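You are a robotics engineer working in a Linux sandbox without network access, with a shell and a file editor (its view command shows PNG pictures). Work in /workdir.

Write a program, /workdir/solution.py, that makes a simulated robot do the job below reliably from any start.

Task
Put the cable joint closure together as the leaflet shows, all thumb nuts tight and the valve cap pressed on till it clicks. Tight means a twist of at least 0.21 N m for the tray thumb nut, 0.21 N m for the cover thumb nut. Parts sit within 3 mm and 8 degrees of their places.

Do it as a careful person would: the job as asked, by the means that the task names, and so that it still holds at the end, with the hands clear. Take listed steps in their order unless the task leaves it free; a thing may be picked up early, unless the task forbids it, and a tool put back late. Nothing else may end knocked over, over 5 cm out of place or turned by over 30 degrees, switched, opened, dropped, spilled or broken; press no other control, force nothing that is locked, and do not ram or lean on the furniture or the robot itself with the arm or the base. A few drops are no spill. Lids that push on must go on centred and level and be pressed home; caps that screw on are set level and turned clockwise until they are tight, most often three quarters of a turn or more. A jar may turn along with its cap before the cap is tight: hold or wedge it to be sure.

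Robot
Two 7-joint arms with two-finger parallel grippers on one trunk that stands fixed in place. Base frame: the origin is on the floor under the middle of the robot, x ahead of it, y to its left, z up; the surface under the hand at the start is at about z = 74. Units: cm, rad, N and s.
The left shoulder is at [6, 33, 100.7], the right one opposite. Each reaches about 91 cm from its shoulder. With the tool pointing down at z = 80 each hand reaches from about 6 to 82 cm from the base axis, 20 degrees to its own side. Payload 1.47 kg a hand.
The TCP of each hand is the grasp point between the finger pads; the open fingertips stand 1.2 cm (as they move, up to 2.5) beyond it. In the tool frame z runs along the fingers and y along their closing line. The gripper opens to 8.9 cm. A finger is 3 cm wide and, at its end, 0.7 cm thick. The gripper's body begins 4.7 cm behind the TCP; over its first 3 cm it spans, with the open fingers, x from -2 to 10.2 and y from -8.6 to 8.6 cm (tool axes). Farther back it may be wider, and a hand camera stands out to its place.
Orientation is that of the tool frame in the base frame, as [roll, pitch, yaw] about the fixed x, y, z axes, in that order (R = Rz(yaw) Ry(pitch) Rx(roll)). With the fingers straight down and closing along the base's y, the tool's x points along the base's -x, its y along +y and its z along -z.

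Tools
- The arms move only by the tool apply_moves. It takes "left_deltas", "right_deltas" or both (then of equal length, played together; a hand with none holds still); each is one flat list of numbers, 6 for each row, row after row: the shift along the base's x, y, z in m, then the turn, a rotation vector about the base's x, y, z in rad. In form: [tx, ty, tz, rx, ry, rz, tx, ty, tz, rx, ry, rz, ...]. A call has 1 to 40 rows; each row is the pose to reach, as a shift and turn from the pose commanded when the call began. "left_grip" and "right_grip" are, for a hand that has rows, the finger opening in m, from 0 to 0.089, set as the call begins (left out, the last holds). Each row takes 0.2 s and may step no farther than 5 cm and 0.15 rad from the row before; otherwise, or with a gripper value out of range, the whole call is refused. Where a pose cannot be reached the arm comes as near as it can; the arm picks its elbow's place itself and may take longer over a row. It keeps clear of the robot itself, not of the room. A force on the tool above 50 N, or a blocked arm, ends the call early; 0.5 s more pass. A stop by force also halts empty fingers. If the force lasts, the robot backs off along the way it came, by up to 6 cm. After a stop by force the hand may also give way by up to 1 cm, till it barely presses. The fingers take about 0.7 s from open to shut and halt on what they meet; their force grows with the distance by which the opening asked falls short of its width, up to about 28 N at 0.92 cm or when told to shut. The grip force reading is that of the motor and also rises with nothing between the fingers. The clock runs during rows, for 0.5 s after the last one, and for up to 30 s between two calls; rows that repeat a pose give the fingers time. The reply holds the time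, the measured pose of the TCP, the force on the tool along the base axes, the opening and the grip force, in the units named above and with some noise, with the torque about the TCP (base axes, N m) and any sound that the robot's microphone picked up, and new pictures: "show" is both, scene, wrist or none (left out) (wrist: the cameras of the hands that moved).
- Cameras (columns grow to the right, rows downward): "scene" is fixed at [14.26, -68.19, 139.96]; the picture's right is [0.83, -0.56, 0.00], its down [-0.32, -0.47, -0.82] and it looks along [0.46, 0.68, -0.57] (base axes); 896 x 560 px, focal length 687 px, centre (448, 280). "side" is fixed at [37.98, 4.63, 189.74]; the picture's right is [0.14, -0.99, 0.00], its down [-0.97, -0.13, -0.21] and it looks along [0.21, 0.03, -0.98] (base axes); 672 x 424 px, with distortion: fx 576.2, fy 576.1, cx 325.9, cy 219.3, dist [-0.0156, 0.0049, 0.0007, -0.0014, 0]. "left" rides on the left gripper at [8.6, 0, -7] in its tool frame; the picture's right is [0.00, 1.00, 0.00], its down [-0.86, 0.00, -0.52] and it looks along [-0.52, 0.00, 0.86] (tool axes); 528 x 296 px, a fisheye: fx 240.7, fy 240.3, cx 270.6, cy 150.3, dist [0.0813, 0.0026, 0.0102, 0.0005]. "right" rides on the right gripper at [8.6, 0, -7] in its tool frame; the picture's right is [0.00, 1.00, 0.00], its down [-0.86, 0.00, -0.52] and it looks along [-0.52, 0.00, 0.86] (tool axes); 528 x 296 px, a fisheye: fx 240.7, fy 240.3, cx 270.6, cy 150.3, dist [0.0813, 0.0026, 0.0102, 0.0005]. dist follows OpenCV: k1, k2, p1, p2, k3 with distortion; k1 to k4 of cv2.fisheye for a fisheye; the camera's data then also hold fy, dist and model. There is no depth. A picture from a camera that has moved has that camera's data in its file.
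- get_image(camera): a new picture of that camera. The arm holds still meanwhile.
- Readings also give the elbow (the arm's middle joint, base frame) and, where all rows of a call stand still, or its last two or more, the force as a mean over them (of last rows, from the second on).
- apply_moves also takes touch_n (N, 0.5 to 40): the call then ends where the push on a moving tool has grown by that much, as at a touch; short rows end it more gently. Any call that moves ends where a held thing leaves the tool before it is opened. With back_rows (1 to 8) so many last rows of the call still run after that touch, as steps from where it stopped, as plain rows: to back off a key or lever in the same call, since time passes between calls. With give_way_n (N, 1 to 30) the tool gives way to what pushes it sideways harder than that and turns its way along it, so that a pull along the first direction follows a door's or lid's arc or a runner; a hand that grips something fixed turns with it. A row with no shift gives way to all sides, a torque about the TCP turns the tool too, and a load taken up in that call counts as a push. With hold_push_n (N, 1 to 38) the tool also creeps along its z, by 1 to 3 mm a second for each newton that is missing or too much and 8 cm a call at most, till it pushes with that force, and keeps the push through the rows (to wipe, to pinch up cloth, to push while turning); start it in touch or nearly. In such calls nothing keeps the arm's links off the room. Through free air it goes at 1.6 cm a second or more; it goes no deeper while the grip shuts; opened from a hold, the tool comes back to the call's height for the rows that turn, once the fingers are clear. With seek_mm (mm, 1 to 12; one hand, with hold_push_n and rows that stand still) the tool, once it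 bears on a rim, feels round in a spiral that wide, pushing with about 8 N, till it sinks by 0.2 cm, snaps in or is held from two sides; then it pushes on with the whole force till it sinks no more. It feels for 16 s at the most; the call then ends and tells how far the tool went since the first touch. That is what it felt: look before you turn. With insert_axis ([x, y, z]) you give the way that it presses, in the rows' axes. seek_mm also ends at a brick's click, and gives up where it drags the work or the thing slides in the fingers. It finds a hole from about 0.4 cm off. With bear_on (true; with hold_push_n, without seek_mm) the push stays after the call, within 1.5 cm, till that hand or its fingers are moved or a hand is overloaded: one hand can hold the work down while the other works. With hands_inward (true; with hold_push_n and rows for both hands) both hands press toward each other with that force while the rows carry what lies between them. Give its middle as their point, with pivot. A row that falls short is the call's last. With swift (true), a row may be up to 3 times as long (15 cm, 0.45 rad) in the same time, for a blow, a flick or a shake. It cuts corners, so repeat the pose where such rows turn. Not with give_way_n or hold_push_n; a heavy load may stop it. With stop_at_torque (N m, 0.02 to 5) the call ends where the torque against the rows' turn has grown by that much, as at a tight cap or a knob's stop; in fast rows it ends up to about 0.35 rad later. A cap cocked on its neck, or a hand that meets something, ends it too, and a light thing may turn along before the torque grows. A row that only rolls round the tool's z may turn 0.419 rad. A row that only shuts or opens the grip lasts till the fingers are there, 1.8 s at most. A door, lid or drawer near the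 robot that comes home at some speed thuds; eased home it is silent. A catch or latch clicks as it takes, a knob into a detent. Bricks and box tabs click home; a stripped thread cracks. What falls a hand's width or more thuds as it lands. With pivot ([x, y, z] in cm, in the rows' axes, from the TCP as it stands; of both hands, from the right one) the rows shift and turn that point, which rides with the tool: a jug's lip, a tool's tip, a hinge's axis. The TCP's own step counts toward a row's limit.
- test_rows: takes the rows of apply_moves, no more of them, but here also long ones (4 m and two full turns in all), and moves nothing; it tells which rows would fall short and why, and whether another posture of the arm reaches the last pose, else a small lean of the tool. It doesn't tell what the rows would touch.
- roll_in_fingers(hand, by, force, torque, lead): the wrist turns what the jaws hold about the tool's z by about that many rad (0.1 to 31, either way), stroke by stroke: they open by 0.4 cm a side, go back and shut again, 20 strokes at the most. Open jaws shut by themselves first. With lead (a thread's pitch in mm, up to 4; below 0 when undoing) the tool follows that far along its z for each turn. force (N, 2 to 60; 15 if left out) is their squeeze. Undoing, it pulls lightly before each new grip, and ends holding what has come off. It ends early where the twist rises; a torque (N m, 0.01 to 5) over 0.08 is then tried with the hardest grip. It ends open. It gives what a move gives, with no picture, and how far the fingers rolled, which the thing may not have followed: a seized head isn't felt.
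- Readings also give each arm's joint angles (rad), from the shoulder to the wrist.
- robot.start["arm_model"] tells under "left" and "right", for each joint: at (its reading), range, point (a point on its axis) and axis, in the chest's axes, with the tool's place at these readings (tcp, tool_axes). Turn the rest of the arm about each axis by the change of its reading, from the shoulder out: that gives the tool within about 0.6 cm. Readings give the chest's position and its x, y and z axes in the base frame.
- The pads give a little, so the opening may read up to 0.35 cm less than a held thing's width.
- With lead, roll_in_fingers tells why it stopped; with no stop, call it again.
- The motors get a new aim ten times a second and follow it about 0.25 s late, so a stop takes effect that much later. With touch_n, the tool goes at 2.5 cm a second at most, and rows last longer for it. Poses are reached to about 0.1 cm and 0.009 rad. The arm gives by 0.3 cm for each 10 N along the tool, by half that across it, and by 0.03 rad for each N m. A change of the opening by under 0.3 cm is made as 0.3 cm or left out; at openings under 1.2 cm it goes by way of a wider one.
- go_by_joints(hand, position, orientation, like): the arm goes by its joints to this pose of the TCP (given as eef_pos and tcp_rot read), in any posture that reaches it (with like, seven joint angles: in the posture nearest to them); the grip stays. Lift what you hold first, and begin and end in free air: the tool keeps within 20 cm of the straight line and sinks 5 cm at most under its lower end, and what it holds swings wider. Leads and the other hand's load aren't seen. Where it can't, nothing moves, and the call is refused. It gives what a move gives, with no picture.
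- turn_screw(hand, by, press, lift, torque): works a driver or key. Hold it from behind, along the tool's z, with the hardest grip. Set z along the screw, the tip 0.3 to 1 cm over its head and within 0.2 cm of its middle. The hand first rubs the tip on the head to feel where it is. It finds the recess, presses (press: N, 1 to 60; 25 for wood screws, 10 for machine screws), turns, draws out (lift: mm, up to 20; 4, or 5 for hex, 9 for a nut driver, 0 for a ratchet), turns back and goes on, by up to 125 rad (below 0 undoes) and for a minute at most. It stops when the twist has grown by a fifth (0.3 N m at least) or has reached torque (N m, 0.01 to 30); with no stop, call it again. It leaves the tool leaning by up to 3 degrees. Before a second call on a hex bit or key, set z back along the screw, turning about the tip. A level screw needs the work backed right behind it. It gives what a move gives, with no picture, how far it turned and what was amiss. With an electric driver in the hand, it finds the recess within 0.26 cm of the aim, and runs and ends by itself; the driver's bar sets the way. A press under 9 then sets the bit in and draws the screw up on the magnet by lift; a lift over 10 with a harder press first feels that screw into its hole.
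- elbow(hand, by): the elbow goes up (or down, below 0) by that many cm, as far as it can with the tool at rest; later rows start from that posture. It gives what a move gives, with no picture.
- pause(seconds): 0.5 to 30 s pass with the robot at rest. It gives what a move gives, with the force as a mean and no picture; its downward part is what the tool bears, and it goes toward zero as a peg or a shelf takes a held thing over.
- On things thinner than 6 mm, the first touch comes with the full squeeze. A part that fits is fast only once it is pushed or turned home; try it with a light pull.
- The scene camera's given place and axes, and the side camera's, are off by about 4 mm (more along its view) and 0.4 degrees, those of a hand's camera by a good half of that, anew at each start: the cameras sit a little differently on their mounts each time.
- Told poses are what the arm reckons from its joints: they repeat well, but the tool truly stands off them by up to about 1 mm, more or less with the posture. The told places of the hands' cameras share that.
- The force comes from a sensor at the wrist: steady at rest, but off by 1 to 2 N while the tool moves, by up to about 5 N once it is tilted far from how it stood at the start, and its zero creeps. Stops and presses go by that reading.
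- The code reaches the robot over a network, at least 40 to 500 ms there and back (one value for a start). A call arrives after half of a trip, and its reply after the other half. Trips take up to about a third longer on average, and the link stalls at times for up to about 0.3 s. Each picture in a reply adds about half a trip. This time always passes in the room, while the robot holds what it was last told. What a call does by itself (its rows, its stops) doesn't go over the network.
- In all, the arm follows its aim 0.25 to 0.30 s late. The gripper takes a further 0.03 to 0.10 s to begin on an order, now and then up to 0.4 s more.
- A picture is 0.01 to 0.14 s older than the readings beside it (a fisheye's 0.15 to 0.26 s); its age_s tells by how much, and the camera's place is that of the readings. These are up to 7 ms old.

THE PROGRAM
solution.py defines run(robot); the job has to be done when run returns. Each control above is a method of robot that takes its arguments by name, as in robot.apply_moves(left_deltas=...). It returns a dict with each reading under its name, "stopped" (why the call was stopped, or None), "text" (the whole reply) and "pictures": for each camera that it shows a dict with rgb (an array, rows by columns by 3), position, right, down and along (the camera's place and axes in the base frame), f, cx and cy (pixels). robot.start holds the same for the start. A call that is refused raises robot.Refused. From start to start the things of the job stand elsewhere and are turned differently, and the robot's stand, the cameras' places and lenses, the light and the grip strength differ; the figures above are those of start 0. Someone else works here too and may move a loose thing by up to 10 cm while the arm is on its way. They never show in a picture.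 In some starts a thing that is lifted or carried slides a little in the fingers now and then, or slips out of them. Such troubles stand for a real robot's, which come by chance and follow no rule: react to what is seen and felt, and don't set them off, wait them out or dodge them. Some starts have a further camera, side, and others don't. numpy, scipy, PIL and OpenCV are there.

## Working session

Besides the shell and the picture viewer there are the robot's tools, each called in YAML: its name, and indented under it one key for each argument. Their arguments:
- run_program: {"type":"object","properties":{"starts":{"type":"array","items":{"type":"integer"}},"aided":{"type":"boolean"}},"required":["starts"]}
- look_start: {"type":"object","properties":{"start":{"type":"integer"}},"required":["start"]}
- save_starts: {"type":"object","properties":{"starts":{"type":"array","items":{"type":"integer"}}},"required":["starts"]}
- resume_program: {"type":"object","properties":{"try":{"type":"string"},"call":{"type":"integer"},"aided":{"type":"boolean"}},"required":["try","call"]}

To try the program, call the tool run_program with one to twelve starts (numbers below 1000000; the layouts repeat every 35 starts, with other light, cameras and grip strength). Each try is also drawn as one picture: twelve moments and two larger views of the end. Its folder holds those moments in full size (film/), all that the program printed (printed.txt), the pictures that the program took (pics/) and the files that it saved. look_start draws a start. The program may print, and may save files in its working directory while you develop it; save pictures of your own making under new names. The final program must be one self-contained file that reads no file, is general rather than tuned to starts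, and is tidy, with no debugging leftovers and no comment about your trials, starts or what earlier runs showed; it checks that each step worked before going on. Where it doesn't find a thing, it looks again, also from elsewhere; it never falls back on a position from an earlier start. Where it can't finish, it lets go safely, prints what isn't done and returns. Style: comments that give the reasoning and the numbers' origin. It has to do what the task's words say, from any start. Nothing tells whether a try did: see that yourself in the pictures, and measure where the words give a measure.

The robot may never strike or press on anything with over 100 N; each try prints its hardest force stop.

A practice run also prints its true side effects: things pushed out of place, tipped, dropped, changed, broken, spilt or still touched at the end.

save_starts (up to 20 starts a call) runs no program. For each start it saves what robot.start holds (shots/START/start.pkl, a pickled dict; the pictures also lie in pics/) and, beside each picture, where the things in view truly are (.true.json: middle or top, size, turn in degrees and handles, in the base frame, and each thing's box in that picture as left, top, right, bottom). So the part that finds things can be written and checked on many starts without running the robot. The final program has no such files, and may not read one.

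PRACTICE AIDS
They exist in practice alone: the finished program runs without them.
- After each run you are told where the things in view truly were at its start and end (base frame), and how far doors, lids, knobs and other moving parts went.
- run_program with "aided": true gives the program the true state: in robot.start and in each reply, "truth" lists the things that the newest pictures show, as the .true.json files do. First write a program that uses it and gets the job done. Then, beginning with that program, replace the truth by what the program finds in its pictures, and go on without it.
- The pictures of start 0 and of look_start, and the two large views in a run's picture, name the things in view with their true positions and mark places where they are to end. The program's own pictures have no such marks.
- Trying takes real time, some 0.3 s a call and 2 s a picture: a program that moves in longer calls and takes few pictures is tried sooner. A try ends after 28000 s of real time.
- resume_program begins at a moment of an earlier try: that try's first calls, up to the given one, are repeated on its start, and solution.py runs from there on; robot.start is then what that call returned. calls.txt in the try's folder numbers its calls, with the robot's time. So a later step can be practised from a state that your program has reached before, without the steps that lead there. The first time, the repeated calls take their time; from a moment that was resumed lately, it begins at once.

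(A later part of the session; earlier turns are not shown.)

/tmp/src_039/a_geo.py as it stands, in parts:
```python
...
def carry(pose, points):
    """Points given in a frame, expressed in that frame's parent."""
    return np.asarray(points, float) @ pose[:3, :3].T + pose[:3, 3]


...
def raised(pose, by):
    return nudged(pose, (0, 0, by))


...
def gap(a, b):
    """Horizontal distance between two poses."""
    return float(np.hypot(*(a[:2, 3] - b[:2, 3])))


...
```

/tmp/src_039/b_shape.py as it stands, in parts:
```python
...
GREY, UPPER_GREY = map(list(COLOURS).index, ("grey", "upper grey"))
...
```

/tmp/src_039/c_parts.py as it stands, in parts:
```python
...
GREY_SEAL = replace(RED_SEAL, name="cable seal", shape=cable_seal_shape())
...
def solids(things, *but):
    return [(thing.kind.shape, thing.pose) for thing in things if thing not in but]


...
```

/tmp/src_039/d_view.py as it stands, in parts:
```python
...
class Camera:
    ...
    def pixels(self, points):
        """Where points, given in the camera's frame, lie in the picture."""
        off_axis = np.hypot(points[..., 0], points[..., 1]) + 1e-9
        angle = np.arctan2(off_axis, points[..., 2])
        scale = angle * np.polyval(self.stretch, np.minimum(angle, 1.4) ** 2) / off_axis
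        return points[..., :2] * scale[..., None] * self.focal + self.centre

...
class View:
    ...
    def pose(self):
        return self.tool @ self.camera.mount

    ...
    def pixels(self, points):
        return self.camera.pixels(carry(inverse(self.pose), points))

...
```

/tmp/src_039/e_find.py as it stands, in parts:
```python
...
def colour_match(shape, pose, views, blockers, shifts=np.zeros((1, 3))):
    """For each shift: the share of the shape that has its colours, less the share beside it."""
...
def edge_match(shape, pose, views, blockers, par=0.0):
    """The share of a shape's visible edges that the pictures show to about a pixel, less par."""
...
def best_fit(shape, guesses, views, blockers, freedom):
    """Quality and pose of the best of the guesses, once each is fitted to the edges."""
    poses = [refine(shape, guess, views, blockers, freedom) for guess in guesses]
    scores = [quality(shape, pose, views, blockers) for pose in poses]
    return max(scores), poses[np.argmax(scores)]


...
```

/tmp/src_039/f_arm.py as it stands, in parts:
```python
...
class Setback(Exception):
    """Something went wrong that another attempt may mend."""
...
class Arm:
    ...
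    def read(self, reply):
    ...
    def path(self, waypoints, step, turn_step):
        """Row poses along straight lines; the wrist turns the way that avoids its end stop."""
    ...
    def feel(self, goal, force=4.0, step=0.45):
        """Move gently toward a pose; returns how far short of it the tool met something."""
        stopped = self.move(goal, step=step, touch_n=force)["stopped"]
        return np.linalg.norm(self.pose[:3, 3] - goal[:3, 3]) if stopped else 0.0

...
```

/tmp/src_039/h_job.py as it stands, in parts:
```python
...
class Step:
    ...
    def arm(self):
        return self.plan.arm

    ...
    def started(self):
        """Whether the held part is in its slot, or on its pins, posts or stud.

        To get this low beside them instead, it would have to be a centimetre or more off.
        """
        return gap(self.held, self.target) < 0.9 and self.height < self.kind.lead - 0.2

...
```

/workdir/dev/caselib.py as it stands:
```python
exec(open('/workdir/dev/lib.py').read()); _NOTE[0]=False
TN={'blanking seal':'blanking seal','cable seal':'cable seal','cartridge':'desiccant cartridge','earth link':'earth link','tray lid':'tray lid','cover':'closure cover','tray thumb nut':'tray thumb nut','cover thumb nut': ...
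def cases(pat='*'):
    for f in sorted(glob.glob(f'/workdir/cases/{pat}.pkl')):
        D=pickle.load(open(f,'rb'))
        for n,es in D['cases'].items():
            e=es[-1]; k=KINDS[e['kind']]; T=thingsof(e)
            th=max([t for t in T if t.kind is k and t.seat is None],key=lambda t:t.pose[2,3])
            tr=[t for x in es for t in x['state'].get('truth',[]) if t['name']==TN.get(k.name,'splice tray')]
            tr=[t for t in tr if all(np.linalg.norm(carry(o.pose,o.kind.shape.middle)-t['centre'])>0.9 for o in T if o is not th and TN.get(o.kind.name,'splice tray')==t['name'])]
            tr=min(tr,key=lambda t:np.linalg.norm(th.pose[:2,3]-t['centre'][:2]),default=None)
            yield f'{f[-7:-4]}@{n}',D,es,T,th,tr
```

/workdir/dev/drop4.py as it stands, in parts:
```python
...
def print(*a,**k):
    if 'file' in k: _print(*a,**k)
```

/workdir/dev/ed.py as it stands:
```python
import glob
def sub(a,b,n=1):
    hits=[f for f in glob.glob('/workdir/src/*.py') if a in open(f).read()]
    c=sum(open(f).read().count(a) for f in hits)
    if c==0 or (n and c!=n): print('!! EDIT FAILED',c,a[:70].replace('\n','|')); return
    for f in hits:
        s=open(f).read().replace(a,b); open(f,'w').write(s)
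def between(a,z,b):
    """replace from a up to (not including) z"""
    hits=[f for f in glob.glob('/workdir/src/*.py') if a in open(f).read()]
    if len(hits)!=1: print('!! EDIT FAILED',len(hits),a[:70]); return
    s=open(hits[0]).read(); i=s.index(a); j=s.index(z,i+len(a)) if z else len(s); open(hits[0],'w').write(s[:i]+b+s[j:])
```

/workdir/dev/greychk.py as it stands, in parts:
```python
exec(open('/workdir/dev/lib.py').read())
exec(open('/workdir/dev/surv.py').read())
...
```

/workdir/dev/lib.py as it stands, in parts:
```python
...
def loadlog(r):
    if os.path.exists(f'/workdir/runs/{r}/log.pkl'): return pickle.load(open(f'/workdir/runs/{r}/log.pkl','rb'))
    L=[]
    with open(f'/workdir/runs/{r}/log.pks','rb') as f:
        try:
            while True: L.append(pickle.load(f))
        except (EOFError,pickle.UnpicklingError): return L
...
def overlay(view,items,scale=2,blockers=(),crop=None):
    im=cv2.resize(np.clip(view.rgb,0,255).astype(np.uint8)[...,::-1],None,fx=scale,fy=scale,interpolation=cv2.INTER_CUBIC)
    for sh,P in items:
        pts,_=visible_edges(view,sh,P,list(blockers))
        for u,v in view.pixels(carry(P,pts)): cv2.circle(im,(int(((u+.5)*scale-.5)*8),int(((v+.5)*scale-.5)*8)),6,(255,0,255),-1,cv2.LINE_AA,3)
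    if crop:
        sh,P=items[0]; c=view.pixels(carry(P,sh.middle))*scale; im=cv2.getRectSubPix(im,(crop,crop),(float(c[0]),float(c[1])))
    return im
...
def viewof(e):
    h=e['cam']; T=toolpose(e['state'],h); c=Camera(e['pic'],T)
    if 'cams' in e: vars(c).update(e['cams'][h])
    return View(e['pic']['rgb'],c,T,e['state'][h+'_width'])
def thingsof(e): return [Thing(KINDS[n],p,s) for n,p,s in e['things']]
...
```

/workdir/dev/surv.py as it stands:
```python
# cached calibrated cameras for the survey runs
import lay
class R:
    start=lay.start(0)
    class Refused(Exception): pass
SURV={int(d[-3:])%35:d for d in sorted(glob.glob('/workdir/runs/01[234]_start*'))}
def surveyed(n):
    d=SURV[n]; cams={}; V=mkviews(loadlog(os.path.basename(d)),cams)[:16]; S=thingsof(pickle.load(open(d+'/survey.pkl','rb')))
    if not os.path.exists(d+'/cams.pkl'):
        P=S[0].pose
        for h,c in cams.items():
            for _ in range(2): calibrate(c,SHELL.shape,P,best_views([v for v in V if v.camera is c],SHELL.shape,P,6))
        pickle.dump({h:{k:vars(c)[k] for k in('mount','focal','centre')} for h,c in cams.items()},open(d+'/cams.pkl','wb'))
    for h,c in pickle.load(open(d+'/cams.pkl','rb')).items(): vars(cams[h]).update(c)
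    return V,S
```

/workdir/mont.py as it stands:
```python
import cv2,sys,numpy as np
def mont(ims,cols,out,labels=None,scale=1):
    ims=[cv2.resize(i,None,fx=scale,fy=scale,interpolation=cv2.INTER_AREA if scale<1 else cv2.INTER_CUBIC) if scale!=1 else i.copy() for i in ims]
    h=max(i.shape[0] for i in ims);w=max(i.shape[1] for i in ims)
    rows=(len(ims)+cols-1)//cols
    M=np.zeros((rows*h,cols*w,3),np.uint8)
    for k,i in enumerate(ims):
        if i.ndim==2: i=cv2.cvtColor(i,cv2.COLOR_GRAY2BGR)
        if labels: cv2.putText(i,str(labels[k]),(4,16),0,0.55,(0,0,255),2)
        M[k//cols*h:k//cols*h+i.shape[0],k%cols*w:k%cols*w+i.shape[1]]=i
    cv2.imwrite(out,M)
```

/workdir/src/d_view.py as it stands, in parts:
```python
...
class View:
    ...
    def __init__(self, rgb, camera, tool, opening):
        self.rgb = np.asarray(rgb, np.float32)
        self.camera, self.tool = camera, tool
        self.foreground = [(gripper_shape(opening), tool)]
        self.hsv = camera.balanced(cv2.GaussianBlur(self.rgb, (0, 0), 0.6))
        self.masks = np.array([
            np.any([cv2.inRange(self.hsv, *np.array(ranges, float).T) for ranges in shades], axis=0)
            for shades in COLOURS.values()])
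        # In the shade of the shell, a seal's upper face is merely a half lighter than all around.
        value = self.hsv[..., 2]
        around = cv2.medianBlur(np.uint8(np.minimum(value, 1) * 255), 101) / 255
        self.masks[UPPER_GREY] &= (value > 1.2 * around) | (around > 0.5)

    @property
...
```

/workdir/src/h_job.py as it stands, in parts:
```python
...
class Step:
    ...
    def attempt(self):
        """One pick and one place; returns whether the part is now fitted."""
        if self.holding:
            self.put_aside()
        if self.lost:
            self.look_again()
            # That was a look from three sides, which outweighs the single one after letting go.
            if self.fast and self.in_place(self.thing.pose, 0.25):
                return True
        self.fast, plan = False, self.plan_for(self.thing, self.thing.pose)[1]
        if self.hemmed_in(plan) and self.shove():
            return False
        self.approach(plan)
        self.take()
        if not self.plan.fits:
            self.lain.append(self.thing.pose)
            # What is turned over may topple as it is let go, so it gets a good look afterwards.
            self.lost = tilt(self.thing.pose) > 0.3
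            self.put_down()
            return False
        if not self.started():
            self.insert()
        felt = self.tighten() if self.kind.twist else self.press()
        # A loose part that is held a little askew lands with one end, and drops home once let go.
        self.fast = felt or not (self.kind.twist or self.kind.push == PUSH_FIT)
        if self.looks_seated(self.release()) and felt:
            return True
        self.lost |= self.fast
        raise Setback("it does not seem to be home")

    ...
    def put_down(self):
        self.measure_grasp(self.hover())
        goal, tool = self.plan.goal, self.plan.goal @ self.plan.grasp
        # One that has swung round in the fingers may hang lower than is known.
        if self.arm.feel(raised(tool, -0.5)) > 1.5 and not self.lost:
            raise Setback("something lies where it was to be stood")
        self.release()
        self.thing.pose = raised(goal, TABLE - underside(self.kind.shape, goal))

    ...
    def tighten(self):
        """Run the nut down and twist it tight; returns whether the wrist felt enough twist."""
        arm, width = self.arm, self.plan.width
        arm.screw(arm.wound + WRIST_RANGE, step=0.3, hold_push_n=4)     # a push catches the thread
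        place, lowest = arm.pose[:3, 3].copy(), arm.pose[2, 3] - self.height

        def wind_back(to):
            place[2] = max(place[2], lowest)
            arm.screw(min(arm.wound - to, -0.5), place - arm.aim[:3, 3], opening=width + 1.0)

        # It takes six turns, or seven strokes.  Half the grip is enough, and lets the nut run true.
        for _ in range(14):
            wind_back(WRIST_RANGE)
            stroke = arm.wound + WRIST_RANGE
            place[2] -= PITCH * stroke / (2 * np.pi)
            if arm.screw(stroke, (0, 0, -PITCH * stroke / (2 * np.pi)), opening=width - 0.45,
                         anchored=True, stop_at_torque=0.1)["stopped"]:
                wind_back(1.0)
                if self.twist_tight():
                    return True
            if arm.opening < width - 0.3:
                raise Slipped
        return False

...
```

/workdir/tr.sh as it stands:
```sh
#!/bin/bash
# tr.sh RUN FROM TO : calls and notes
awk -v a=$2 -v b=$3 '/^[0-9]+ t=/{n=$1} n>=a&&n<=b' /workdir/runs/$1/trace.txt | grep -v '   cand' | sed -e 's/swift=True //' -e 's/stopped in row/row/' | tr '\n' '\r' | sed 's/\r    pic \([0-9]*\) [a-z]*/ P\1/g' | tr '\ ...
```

View /tmp/o.png

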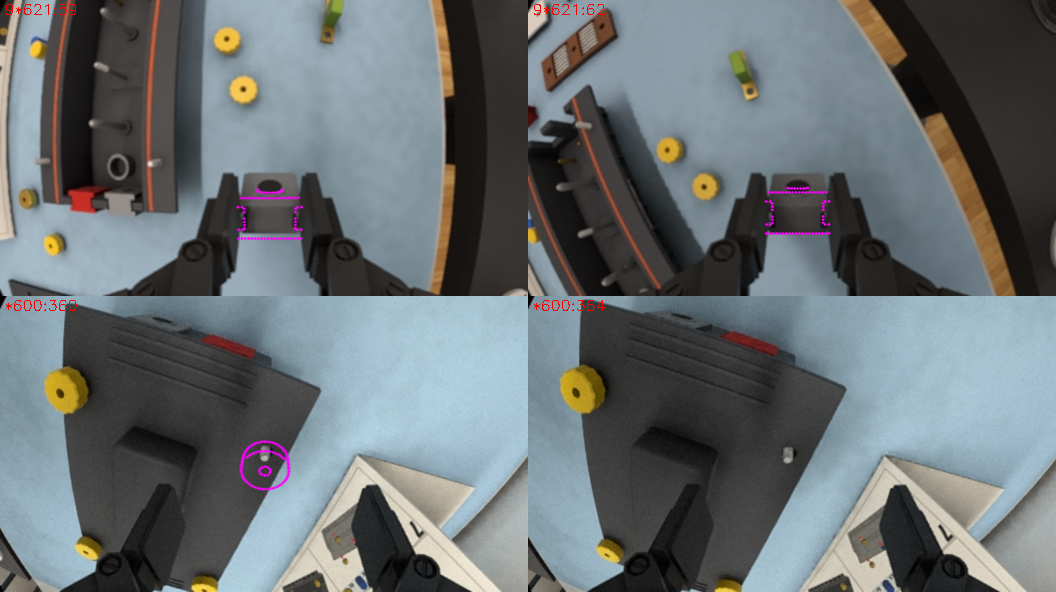

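```bash
cd /workdir && ./tr.sh '039*600' 341 350 260 | grep -v cand | cut -c1-250; echo ...; grep -h -A3 "^# touch cover thumb" runs/039_start600/trace.txt | grep -v "^--" | cut -c1-210 | sed 's/ q=\[[^]]*\]//' | head -20
```

```text
341 t=896.7 left=3x[0.0,0.0,4.0,-0.0,-0.0,-0.0] -> p=[40.55,13.17,80.98] F=[1.0,0.0,0.4] Tz=-0.01 w=2.73 g=24.5 q=[0.1,0.1,0.4,2.5,-0.0,0.6,1.1]
# load 0.100
342 t=899.3 left=10x[23.06,9.84,8.02,-0.0,-0.0,0.49] -> p=[63.61,23.03,88.99] F=[1.0,0.1,0.3] Tz=0.0 w=2.73 g=25.0 q=[-0.0,0.5,0.2,1.7,-0.1,1.0,1.3] P102
# inhand cover thumb nut -0.079 [0.034,-0.006,-0.067] 0.054 0.475 0.589 0.646
# track cover 0.657 <56.67,14.25,79.76 y-92.0 t0.1> [0.005,0.017,0.027]
# stud [-0.125,0.063,0.0] 0.612
343 t=900.6 left=3x[-0.11,0.11,-3.82,0.0,0.0,0.0] -> p=[63.51,23.07,85.09] F=[1.2,0.1,0.5] Tz=-0.01 w=2.73 g=25.2 q=[-0.0,0.5,0.2,1.7,-0.1,0.9,1.3]
344 t=901.9 touch_n=4.0 left=5x[-0.01,0.01,-2.07,0.0,-0.0,0.0] -> p=[63.41,23.19,84.02] F=[2.7,0.5,-5.4] Tz=0.0 w=2.73 g=25.2 q=[-0.0,0.5,0.2,1.7,-0.1,0.9,1.3] !! row 4 (left hand): touch
# touch cover thumb nut [-0.058,0.078,0.643]
345 t=905.5 hold_push_n=4 left=15x[0.0,0.0,0.0,0.01,0.0,2.32] -> p=[63.57,23.02,84.42] F=[0.9,-0.5,4.1] Tz=-0.01 w=2.73 g=24.8 q=[-0.5,0.7,0.9,1.7,-0.6,1.0,-2.4]
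346 t=909.1 left_grip=0.037 left=14x[0.0,0.0,0.0,0.0,-0.0,-1.17] -> p=[63.49,23.14,84.16] F=[0.9,0.2,0.6] Tz=0.0 w=3.73 g=0.1 q=[0.2,0.5,-0.1,1.7,0.1,0.9,2.3]
347 t=913.1 stop_at_torque=0.1 left_grip=0.0225 left=14x[0.0,0.0,-0.08,-0.0,-0.0,1.28] -> p=[63.52,23.12,84.12] F=[1.0,0.0,0.4] Tz=0.01 w=2.25 g=0.1 q=[-0.5,0.7,0.8,1.7,-0.6,1.0,-2.3]
# SETBACK cover thumb nut it slipped out of the fingers
348 t=914.1 left_grip=0.031 left=1x[0.0,0.0,0.0,-0.0,0.0,-0.0] -> p=[63.48,23.1,84.11] F=[1.1,0.2,0.4] Tz=0.0 w=3.12 g=0.1 q=[-0.5,0.7,0.8,1.7,-0.6,1.0,-2.3]
349 t=915.4 elbow hand=left by=30 -> p=[63.47,23.16,84.02] F=[0.7,0.3,0.1] Tz=0.0 w=3.12 g=0.0 q=[-0.1,0.5,0.3,1.7,-0.2,0.9,-2.6] !! left hand out of reach, approached as far as the arm can: row 1
350 t=917.2 left_grip=0.089 left=6x[0.08,-0.03,3.32,-0.0,0.0,0.58] -> p=[63.5,23.09,87.4] F=[0.9,0.2,0.4] Tz=0.01 w=8.88 g=0.1 q=[-0.0,0.5,0.2,1.7,-0.1,1.0,-2.0] P103
...
# touch cover thumb nut [-0.009,0.026,0.574]
233 t=606.5 hold_push_n=4 left=15x[0.0,0.0,0.0,-0.0,0.01,2.37] -> p=[50.32,23.52,83.95] F=[0.3,0.0,2.5] Tz=0.01 w=2.75 g=25.4
234 t=610.3 left_grip=0.037 left=15x[0.0,0.0,0.0,-0.0,-0.0,-0.92] -> p=[50.33,23.49,83.78] F=[0.8,-0.4,0.2] Tz=-0.01 w=3.67 g=0.0
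235 t=614.5 stop_at_torque=0.1 left_grip=0.0225 left=15x[0.0,0.0,-0.09,0.0,0.0,0.93] -> p=[50.36,23.51,83.73] F=[0.6,0.6,0.5] Tz=0.0 w=2.73 g=12.0
# touch cover thumb nut [0.066,0.057,0.607]
265 t=692.2 hold_push_n=4 left=14x[0.0,0.0,0.0,-0.0,0.0,2.39] -> p=[63.11,5.24,83.98] F=[0.5,1.3,2.4] Tz=0.03 w=2.73 g=24.6
266 t=695.8 left_grip=0.037 left=14x[0.0,0.0,0.0,-0.0,-0.0,-1.17] -> p=[63.07,5.2,83.8] F=[0.9,0.1,0.5] Tz=-0.01 w=3.75 g=0.0
267 t=700.3 stop_at_torque=0.1 left_grip=0.0225 left=14x[0.0,0.0,-0.08,-0.0,0.01,1.28] -> p=[63.15,5.23,83.72] F=[0.7,0.1,0.8] Tz=0.02 w=2.8 g=15.4
# touch cover thumb nut [0.024,0.012,0.617]
300 t=782.7 hold_push_n=4 left=14x[0.0,0.0,0.0,0.01,-0.01,2.46] -> p=[49.85,5.51,83.99] F=[-1.7,-0.7,3.5] Tz=0.01 w=2.75 g=25.1
301 t=786.2 left_grip=0.037 left=14x[0.0,0.0,0.0,-0.0,0.0,-1.11] -> p=[49.87,5.51,83.83] F=[0.9,-0.1,0.6] Tz=-0.02 w=3.67 g=0.1
302 t=790.4 stop_at_torque=0.1 left_grip=0.0225 left=14x[0.0,0.0,-0.08,0.0,-0.01,1.18] -> p=[49.88,5.5,83.79] F=[0.9,-2.1,0.7] Tz=-0.04 w=2.73 g=14.0
# touch cover thumb nut [-0.058,0.078,0.643]
345 t=905.5 hold_push_n=4 left=15x[0.0,0.0,0.0,0.01,0.0,2.32] -> p=[63.57,23.02,84.42] F=[0.9,-0.5,4.1] Tz=-0.01 w=2.73 g=24.8
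346 t=909.1 left_grip=0.037 left=14x[0.0,0.0,0.0,0.0,-0.0,-1.17] -> p=[63.49,23.14,84.16] F=[0.9,0.2,0.6] Tz=0.0 w=3.73 g=0.1
347 t=913.1 stop_at_torque=0.1 left_grip=0.0225 left=14x[0.0,0.0,-0.08,-0.0,-0.0,1.28] -> p=[63.52,23.12,84.12] F=[1.0,0.0,0.4] Tz=0.01 w=2.25 g=0.1
```

```bash
cd /workdir && cat > /tmp/catch.py <<'EOF'
import glob,re,numpy as np
rows=[]
for f in sorted(glob.glob('runs/0[23]*/trace.txt')):
    L=open(f).read().split('\n')
    for i,l in enumerate(L):
        if l.startswith('# touch') and 'nut' in l:
            t=eval(l[l.index('['):])
            P=lambda s:np.array(eval(re.search(r'p=(\[[^]]*\])',s).group(1))); F=lambda s:np.array(eval(re.search(r'F=(\[[^]]*\])',s).group(1)))
            nx=[x for x in L[i+1:i+8] if x[:1].isdigit()]
            c=[k for k,x in enumerate(nx) if 'hold_push_n=4 ' in x]
            if not c or len(nx)<c[0]+3: continue
            k=c[0]; seat=P(L[i-1])-t
            rows.append((f[5:17],L[i-1].split()[0],l.split()[2],np.round(t,2),F(L[i-1]),k,np.round(P(nx[k])-seat,2),F(nx[k]),re.search(r'w=(\S+) g=(\S+)',nx[k+2]).groups()))
print(len(rows))
for kind in('tray','cover'):
    R=[r for r in rows if r[2]==kind]; h=np.array([r[6][2] for r in R]); ht=np.array([r[3][2] for r in R]); fz=np.array([r[4][2] for r in R])
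    print(kind,len(R),'after',np.percentile(h,[0,1,5,50,95,99,100]).round(2),'touch',np.percentile(ht,[0,1,5,50,95,99,100]).round(2),'Fz',np.percentile(fz,[0,1,5,50,95,99,100]).round(1))
    for r in sorted(R,key=lambda r:-r[6][2])[:4]+sorted(R,key=lambda r:r[4][2])[:4]+[r for r in R if float(r[8][1])<2][:5]: print('  ',*r)
EOF
python3 /tmp/catch.py; grep -n "NUT = \|^CAP = " -A2 src/c_parts.py
```

```text
276
tray 60 after [0.34 0.35 0.37 0.48 0.52 0.54 0.54] touch [0.38 0.4  0.47 0.54 0.61 0.64 0.65] Fz [-0.4 -0.4 -0.2  0.4  0.9  1.1  1.2]
   021_start303 151 tray [0.03 0.03 0.63] [0.  0.1 0.3] 0 [ 0.03 -0.01  0.54] [-0.1  1.2  2.7] ('2.76', '16.7')
   039_start625 216 tray [0.   0.   0.62] [ 0.  -0.4  0.4] 0 [-0.09 -0.07  0.54] [-2.7 -0.6  4. ] ('2.81', '15.8')
   021_start308 171 tray [0.01 0.03 0.6 ] [0.  0.3 0.4] 0 [-0.1   0.01  0.53] [-2.2  1.4  3.2] ('2.76', '15.3')
   020_start299 262 tray [ 0.   -0.02  0.6 ] [0.7 0.3 0.7] 0 [-0.07 -0.05  0.52] [-2.4  0.2  2.9] ('2.81', '11.6')
   021_start330 169 tray [0.03 0.03 0.53] [ 0.5 -0.2 -0.4] 0 [-0.01  0.03  0.48] [-1.2  0.8  3.5] ('2.75', '15.6')
   022_start355 250 tray [ 0.01 -0.01  0.54] [-0.5 -0.4 -0.4] 0 [-0.05 -0.03  0.5 ] [-2.1 -0.4  3.1] ('2.76', '16.2')
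   020_start290 154 tray [-0.02  0.02  0.53] [-0.7 -0.4 -0.3] 0 [0.01 0.03 0.46] [-1.7  0.8  2.6] ('2.71', '14.9')
   037_start565 199 tray [ 0.   -0.02  0.52] [ 0.4 -0.2 -0.2] 0 [-0.06 -0.01  0.44] [-0.8  1.1  2.1] ('2.79', '15.6')
   026_start387 367 tray [ 0.04 -0.02  0.38] [0.8 0.2 1.2] 0 [0.03 0.23 0.34] [0.1 2.8 2.6] ('3.31', '0.1')
   036_start449 196 tray [0.03 0.05 0.56] [-0.1 -0.8  0. ] 0 [-0.06 -0.    0.51] [-3.4  3.1  4. ] ('3.23', '0.1')
   036_start472 322 tray [-0.03 -0.03  0.48] [-0.2 -0.2  0.4] 0 [-0.03 -0.04  0.41] [-3.8 -3.4  3.8] ('3.36', '0.0')
   036_start534 191 tray [0.04 0.02 0.58] [ 0.1 -0.8  0.2] 0 [0.03 0.05 0.52] [0.4 0.7 4.2] ('3.33', '0.1')
   036_start565 175 tray [0.02 0.01 0.65] [-0.3  0.   0.1] 0 [-0.25 -0.08  0.52] [-7.  -4.8  2.7] ('3.37', '0.2')
cover 216 after [0.31 0.34 0.38 0.49 0.57 0.59 1.04] touch [0.43 0.46 0.49 0.6  0.96 0.97 1.02] Fz [-5.9 -3.8 -0.5  0.4  1.2  1.5  1.6]
   039_start600 344 cover [-0.06  0.08  0.64] [ 2.7  0.5 -5.4] 0 [ 0.1  -0.09  1.04] [ 0.9 -0.5  4.1] ('2.25', '0.1')
   039_start603 315 cover [ 0.06 -0.02  0.67] [ 0.  -1.   0.7] 0 [-0.05 -0.02  0.6 ] [-3.1  0.4  3.4] ('2.73', '15.2')
   022_start351 206 cover [0.   0.04 0.66] [-0.1  0.4  0.4] 0 [-0.01  0.04  0.59] [-1.9  2.2  3.4] ('2.76', '16.9')
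   020_start287 244 cover [0.02 0.03 0.62] [ 0.2 -0.1 -0.4] 0 [-0.02  0.02  0.58] [-1.5  2.1  3.9] ('2.81', '10.6')
   037_start415 367 cover [-0.01 -0.04  0.51] [ 1.4 -1.9 -5.9] 0 [-0.04 -0.05  0.44] [-2.9 -0.3  3. ] ('2.73', '10.1')
   039_start600 344 cover [-0.06  0.08  0.64] [ 2.7  0.5 -5.4] 0 [ 0.1  -0.09  1.04] [ 0.9 -0.5  4.1] ('2.25', '0.1')
   020_start298 277 cover [-0.07 -0.04  0.49] [ 0.6 -2.5 -4.2] 0 [ 0.02 -0.04  0.36] [-2.4  0.7  3.2] ('2.73', '13.5')
   021_start323 295 cover [-0.06  0.01  0.69] [-4.1  2.2 -1.2] 0 [0.09 0.02 0.55] [-0.3  3.   0.4] ('2.76', '10.1')
   039_start600 344 cover [-0.06  0.08  0.64] [ 2.7  0.5 -5.4] 0 [ 0.1  -0.09  1.04] [ 0.9 -0.5  4.1] ('2.25', '0.1')
182:COVER_NUT = Kind("cover thumb nut", nut_shape(), ((0.0, 2.7),), tip=0.45, lead=1.0,
183-                 twist=0.21)
184:TRAY_NUT = replace(COVER_NUT, name="tray thumb nut")
185:CAP = Kind("valve cap", cap_shape(), ((0.0, 1.6),), tip=0.35, lead=1.3,
186-           push=PUSH_FIT)
187-
```

```bash
cd /workdir && for r in 021 022 037 039; do echo -n "$r: "; grep -h "^# seated cable seal" runs/${r}_*/trace.txt | awk '{print $5}' | sort -n | tr '\n' ' '; echo; done; grep -n "seated cable seal 0.50" -B3 runs/039_start598/trace.txt runs/039_start607/trace.txt | cut -c1-150; sed -n 1,50p src/c_parts.py
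```

```text
021: 0.664 0.717 0.726 0.727 0.736 0.738 0.740 0.741 0.741 0.743 0.743 0.743 0.750 0.754 0.756 0.758 0.762 0.778 0.790 0.791 0.793 0.799 0.811 0.833 
022: 0.694 0.716 0.718 0.718 0.722 0.722 0.724 0.729 0.734 0.736 0.743 0.748 0.755 0.764 0.764 0.768 0.769 0.778 0.778 0.785 0.786 0.800 0.802 0.831 
037: 0.682 0.697 0.718 0.724 0.724 0.733 0.734 0.735 0.742 0.746 0.746 0.747 0.747 0.766 0.771 0.771 0.775 0.783 0.785 0.806 0.806 0.815 
039: 0.504 0.505 0.540 0.544 0.560 0.561 0.582 0.582 0.582 0.596 0.629 0.629 0.629 0.643 0.647 0.655 0.659 0.799 0.822 0.830 0.833 0.835 0.858 
runs/039_start598/trace.txt-182-41 t=141.8 left=5x[-0.06,0.03,7.0,0.0,0.0,-0.0] -> p=[53.58,19.08,85.99] F=[0.0,0.0,0.4] Tz=-0.01 w=2.64 g=0.0 q=[0.5,
runs/039_start598/trace.txt-183-    pic 25 left
runs/039_start598/trace.txt-184-# track shell 0.763 <56.05,6.03,74.03 y-90.0 t0.3> [0.016,0.051,0.03]
runs/039_start598/trace.txt:185:# seated cable seal 0.504 [0.042,0.008,-0.055] [0.002,0.001,-0.006]
--
runs/039_start607/trace.txt-231-63 t=212.8 right=5x[-0.08,0.0,7.0,0.0,0.0,-0.0] -> p=[58.18,-16.87,85.83] F=[-0.4,-0.1,0.0] Tz=0.0 w=2.63 g=0.1 q=[0.6
runs/039_start607/trace.txt-232-    pic 34 right
runs/039_start607/trace.txt-233-# track shell 0.781 <56.00,-3.88,74.02 y-89.9 t0.4> [0.044,0.01,0.038]
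runs/039_start607/trace.txt:234:# seated cable seal 0.505 [-0.048,0.01,0.027] [-0.001,0.003,0.004]
# The parts' sizes are measured from close-up pictures, to about 0.3 mm.  Each frame has its origin
# in the middle of the underside.  The shell's x points from the cartridge ring to the brass pins.
STUDS = rectangle(both(9.0), both(6.6))
RIM, PLATE, STUD_TOP, TRAY_HEIGHT = 5.8, 0.7, 7.5, 1.0


def shell_shape():
    shape = Shape(0.45)
    shape.block(both(13.45), both(5.3), (0, 0.8))                               # floor
    shape.rod(-9.8, 0, 1.35, 0.8, 2.4)                                          # cartridge ring
    shape.circle(-9.8, 0, 2.4, 1.35)
    shape.circle(-9.8, 0, 2.4, 1.08)
    shape.rod(0, 0, 0.3, 4.7, 6.3, "pale")                                      # tray stud
    for side in (-1, 1):
        shape.block(both(13.45), (side * 4.8, side * 5.3), (0, 5.3))            # wall
        shape.block(both(13.45), (side * 4.8, side * 7.95), (5.3, RIM))         # flange
        shape.loop(rectangle(both(13.45), (side * 4.82, side * 7.95)), RIM)
        shape.loop(rectangle(both(13.43), (side * 5.44, side * 5.76)), RIM)     # gasket
        shape.block((side * 12.5, side * 13.45), both(5.3), (0, 2.4))           # end wall
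        for ys in ((-4.8, -3.7), both(1.0), (3.7, 4.8)):                        # teeth by the slots
            shape.block((side * 12.5, side * 13.45), ys, (2.4, 5.0))
            shape.block((side * 12.65, side * 13.35), ys, (5.0, RIM))
            shape.loop(rectangle((side * 12.65, side * 13.35), ys), RIM)
        shape.rod(side * 5.5, 0, 0.4, 1.2, 6.0)                                 # tray post
        shape.rod(9.8, side * 2.1, 0.3, 0.8, 3.0, "yellow")                     # earth pin
    for x, y in STUDS:
        shape.rod(x, y, 0.3, RIM, STUD_TOP - 0.1, "pale")
        shape.circle(x, y, STUD_TOP, 0.2)
    return shape


def stud_shape():
    """What shows of a cover stud above the cover."""
    shape = Shape(0.08, "pale")
    shape.rod(0, 0, 0.29, 0.1, 0.65)
    shape.rod(0, 0, 0.22, 0.8, 1.0)
    shape.circle(0, 0, 1.0, 0.22)
    return shape


def cover_shape():
    shape = Shape(0.45)
    shape.box(both(13.97), both(7.98), (0, PLATE))
    shape.box(both(7.5), both(2.48), (PLATE, 3.0))                              # grip
    shape.rod(0, 0, 0.36, 3.0, 4.1, "yellow")                                   # valve
    for x, y in STUDS:
        shape.circle(x, y, PLATE, 0.42)
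    return shape
```

```bash
cd /workdir && grep -n "^COLOURS" -A28 src/b_shape.py; cat > /tmp/g5.py <<'EOF'
exec(open('/workdir/dev/lib.py').read())
ims=[]
for r,c in(('039_start598',41),('039_start607',63)):
    e=next(e for e in loadlog(r) if e['call']>=c)
    v=viewof(e); S=thingsof(e); k=GREY_SEAL
    t=min([t for t in S if t.kind is k],key=lambda t:gap(t.pose,v.tool)); bl=solids(S,t)
    print(colour_match(k.shape,t.pose,[v],bl),edge_match(k.shape,t.pose,[v],bl))
    px=np.rint(v.pixels(carry(t.pose,(0,0,3.38)))).astype(int); value=v.hsv[...,2]
    around = cv2.medianBlur(np.uint8(np.minimum(value, 1) * 255), 101) / 255
    print(v.hsv[px[1],px[0]],around[px[1],px[0]])
    ims.append(np.hstack([overlay(v,[(k.shape,t.pose)],1,bl),np.repeat(v.masks[UPPER_GREY][...,None]*255,3,2).astype(np.uint8)]))
cv2.imwrite('/tmp/o.png',np.vstack(ims))
EOF
python3 /tmp/g5.py | grep -v '^#'
```

```text
8:COLOURS = {
9-    "mat": [((185, 222), (0.18, 0.45), (0.45, 9))],
10-    "red": [((-15, 11), (0.45, 1), (0.1, 9))],
11-    "orange": [((11, 36), (0.25, 1), (0.2, 9))],
12-    "yellow": [((34, 72), (0.17, 1), (0.25, 9)), ((29, 60), (0.5, 1), (0.07, 0.35))],
13-    "lime": [((68, 112), (0.25, 1), (0.15, 9))],
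14-    "green": [((115, 165), (0.28, 1), (0.15, 9))],
15-    "blue": [((212, 240), (0.47, 1), (0.15, 9))],
16-    "white": [(HUES, (0, 0.17), (0.9, 9))],
17-    "pale": [(HUES, (0, 0.21), (0.55, 9))],
18-    "grey": [(HUES, (0, 0.22), (0.1, 1.05))],
19-    "upper grey": [(HUES, (0, 0.22), (0.2, 1.05))],
20-    "lit grey": [(HUES, (0, 0.2), (0.52, 0.95))],   # the shell stays under 0.5
21-    "dark": [(HUES, (0, 0.3), (0, 0.6))],
22-    "colourless": [(HUES, (0, 0.19), (0, 9))],
23-    "any": [(HUES, (0, 1), (0, 9))],
24-}
25:COLOURS["brassy"] = COLOURS["yellow"] + COLOURS["white"]    # brass may mirror a lamp
26-GREY, UPPER_GREY = map(list(COLOURS).index, ("grey", "upper grey"))
27-
28-
29-class Shape:
30-    """Coloured boxes and upright cylinders, and points along the edges a camera can see."""
31-
32-    def __init__(self, spacing=1.0, colour="dark", swing=np.pi / 2):
33-        self.spacing = spacing  # between the edge points
34-        self.colour = colour    # the main colour, by which the thing is looked for
35-        self.swing = swing      # how far it may stand turned, either way
36-        self.marks = None       # lines that tell its top from its underside
37-        self.boxes, self.box_colours = np.zeros((0, 2, 3)), []
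38-        self.rods, self.rod_colours = np.zeros((0, 5)), []
39-        self.points, self.tangents = np.zeros((0, 3)), np.zeros((0, 3))
40-        self.low, self.high = np.full(3, np.inf), np.full(3, -np.inf)
41-
42-    @property
43-    def middle(self):
44-        return (self.low + self.high) / 2
45-
46-    @property
47-    def radius(self):
48-        return np.linalg.norm(self.high - self.low) / 2
49-
50-    @property
51-    def is_round(self):
52-        """Round parts look the same at any yaw, all others after half a turn."""
53-        return not len(self.boxes)
[0.402] 0.5428443301070605
[218.304   0.102   0.379] 0.35294117647058826
[0.312] 0.42066434989629664
[205.597   0.071   0.418] 0.403921568627451
```

View /tmp/o.png

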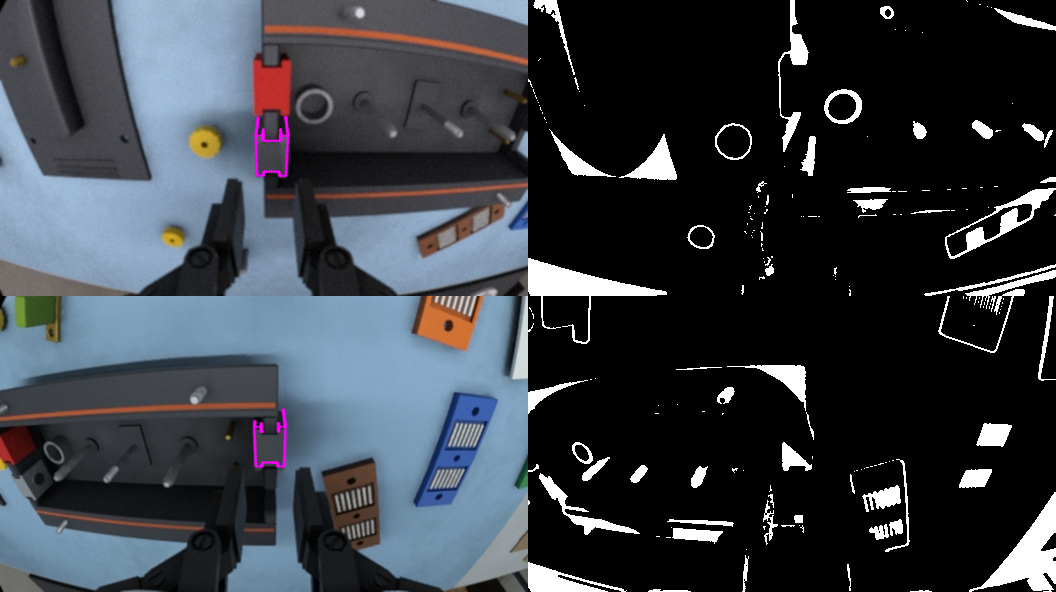

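```bash
cd /workdir && cat gt.sh; cat dev/gtest.py; cat > /tmp/g6.py <<'EOF'
exec(open('/workdir/dev/lib.py').read())
import re
out=[]
if not os.path.exists('/tmp/seatcases.pkl'):
    C=[]
    for d in sorted(glob.glob('/workdir/runs/039_*')):
        L=open(d+'/trace.txt').read().split('\n'); calls=[]
        for i,l in enumerate(L):
            if l.startswith('# seated cable'): calls.append(int(next(x for x in L[i::-1] if x[:1].isdigit()).split()[0]))
        with open(d+'/log.pks','rb') as f:
            while calls:
                e=pickle.load(f)
                if e['call']>=calls[0]: C.append(e); calls.pop(0)
    pickle.dump(C,open('/tmp/seatcases.pkl','wb'))
for e in pickle.load(open('/tmp/seatcases.pkl','rb')):
    v=viewof(e); S=thingsof(e); k=GREY_SEAL
    t=min([t for t in S if t.kind is k],key=lambda t:gap(t.pose,v.tool)); bl=solids(S,t)
    out.append(best_fit(k.shape,[t.pose],[v],bl,np.array([0.05, 0.05, 0.5, 0.01, 0.01, 0.02]))[0])
print(np.sort(out).round(2))
EOF
python3 /tmp/g6.py | grep -v '^#'
python3 - <<'EOF'
exec(open('/workdir/dev/ed.py').read())
sub('''        self.masks[UPPER_GREY] &= (value > 1.2 * around) | (around > 0.5)
''','''        in_the_open = cv2.blur(np.float32(value > 0.6), (101, 101)) > 0.25
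        self.masks[UPPER_GREY] &= (value > 1.2 * around) | in_the_open
''')
EOF
python3 /tmp/g6.py | grep -v '^#'; time ./gt.sh '*cable_in*' | grep -v '^#' | tail -12
```

```text
#!/bin/bash
export OMP_NUM_THREADS=1
python3 dev/gtest.py "$1" 0 > /tmp/g0.txt 2>&1 & python3 dev/gtest.py "$1" 1 > /tmp/g1.txt 2>&1; wait; sort /tmp/g0.txt /tmp/g1.txt
exec(open('/workdir/dev/caselib.py').read())
rng=np.random.default_rng(0); ok=n=0
for f in sorted(glob.glob('/workdir/gc/'+sys.argv[1]))[int(sys.argv[2])::2]:
    es,tr=pickle.load(open(f,'rb')); V=[viewof(e) for e in es]; k=KINDS[es[-1]['kind']]; sh=k.shape; c=np.array(tr['centre'],float); T=thingsof(es[-1])
    B=solids([t for t in T if t.kind is not k or t.seat is not None]); out=[]
    for rep in range(int(os.environ.get("REP",2))):
        s,P=fit_fallen(sh,c+rng.normal(0,.45,3)+(0,0,.4),V,B); err=np.linalg.norm(carry(P,sh.middle)-c); dt=np.degrees(tilt(P))-tr['tilt']
        good=s>SURE and err<.35; ok+=good; n+=1
        out.append('%.2f e%.1f dt%d %s'%(s,err,dt,'' if good else 'WRONG' if s>SURE else 'miss'))
    print(os.path.basename(f)[:13],tr['tilt'],*out,sep=' | ')
print('ok',ok,n)
[0.49 0.52 0.55 0.55 0.56 0.56 0.57 0.57 0.58 0.6  0.61 0.62 0.63 0.64 0.64 0.64 0.66 0.67 0.8  0.82 0.84 0.84 0.86]
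[0.56 0.57 0.6  0.64 0.7  0.71 0.72 0.72 0.72 0.72 0.74 0.74 0.74 0.74 0.76 0.77 0.79 0.8  0.8  0.82 0.84 0.85 0.86]
425_101_cable | 0 | 0.72 e0.2 dt1  | 0.72 e0.2 dt1 
427_176_cable | 90 | 0.76 e0.1 dt0  | 0.76 e0.1 dt0 
427_255_cable | 90 | 0.68 e0.1 dt2  | 0.69 e0.1 dt2 
428_082_cable | 0 | 0.73 e0.2 dt3  | 0.73 e0.2 dt3 
428_130_cable | 90 | 0.58 e0.2 dt0  | 0.58 e0.2 dt0 
431_067_cable | 0 | 0.77 e0.1 dt1  | 0.77 e0.1 dt1 
431_110_cable | 180 | 0.56 e0.2 dt-1 miss | 0.55 e0.2 dt-1 miss
431_189_cable | 180 | 0.58 e0.1 dt-1  | 0.57 e0.1 dt-1 
432_069_cable | 0 | 0.76 e0.1 dt1  | 0.76 e0.1 dt1 
432_103_cable | 24 | 0.81 e0.1 dt-1  | 0.81 e0.1 dt-1 
ok 16 18
ok 18 20
real	2m59.082s
user	5m35.016s
sys	0m2.230s
```

```bash
cd /workdir && python3 - <<'EOF'
exec(open('/workdir/dev/ed.py').read())
sub('''cv2.blur(np.float32(value > 0.6), (101, 101)) > 0.25''','''cv2.blur(np.float32(value > 0.5), (101, 101)) > 0.22''')
sub('''        # One that has swung round in the fingers may hang lower than is known.
        if self.arm.feel(raised(tool, -0.5)) > 1.5 and not self.lost:
            raise''','''        if self.arm.feel(raised(tool, -0.5)) > 1.5 and not self.lost:
            self.lost = True    # if it stops short on the next spot too, it just hangs lower
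            raise''')
sub('''        place, lowest = arm.pose[:3, 3].copy()''','''        if not self.started():
            raise Setback("it did not catch the thread")
        place, lowest = arm.pose[:3, 3].copy()''')
EOF
python3 /tmp/g6.py | grep -v '^#'; REP=1 ./gt.sh '*cable_in*' | grep -v '^#' | grep -i 'miss\|wrong\|^ok'; cat dev/hard.py
```

```text
[0.6  0.71 0.71 0.72 0.72 0.72 0.73 0.73 0.74 0.74 0.76 0.76 0.77 0.77 0.79 0.8  0.8  0.8  0.81 0.82 0.85 0.85 0.87]
423_182_cable | 32 | 0.60 e0.5 dt-16 WRONG
431_110_cable | 180 | 0.56 e0.2 dt-1 miss
ok 8 9
ok 9 10
exec(open('/workdir/dev/lib.py').read())
exec(open('/workdir/dev/surv.py').read())
e=entries('036_start392',234)[0]
for f in sorted(glob.glob("/tmp/hard_*"))[int(sys.argv[1])::2]:
    n,T,i=pickle.load(open(f,'rb')); b=Bench(R); b.things=thingsof(dict(things=T)); b.clutter=e['clutter'].astype(float)
    st=Step(b,*STEPS[n]); t=st.thing=b.things[i]; sh=t.kind.shape; B=solids(b.things,t); P=t.pose; Q=inverse(b.shell.pose)@P
    note(t.kind.name,carry(Q,sh.middle).round(1),Q[:3,2].round(2))
    L=[]
    for c,p in snatches(sh,P,st.target):
        tool=P@p.pick; hp=hand_points(p.width+2.4*SNUG); hand=carry(tool,hp)
        d=np.min([s.distance(carry(inverse(q),hand)) for s,q in B if b.from_shell(q)<1],0)
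        L.append((d.min(),inverse(b.shell.pose)@tool,p.width,hp[d.argmin()].round(1),crowding(tool,p.width+2.4*SNUG,B),min(a.strain(tool) for a in b.arms)))

    c,p=st.plan_for(t,P); st.plan=p; note("   =>",c,st.hemmed_in(p)); t0=time.time()
    if st.hemmed_in(p):
        try: note("   no way",st.shove())
        except AttributeError: note("   ",inverse(b.shell.pose)@st.failed[-1],time.time()-t0)
```

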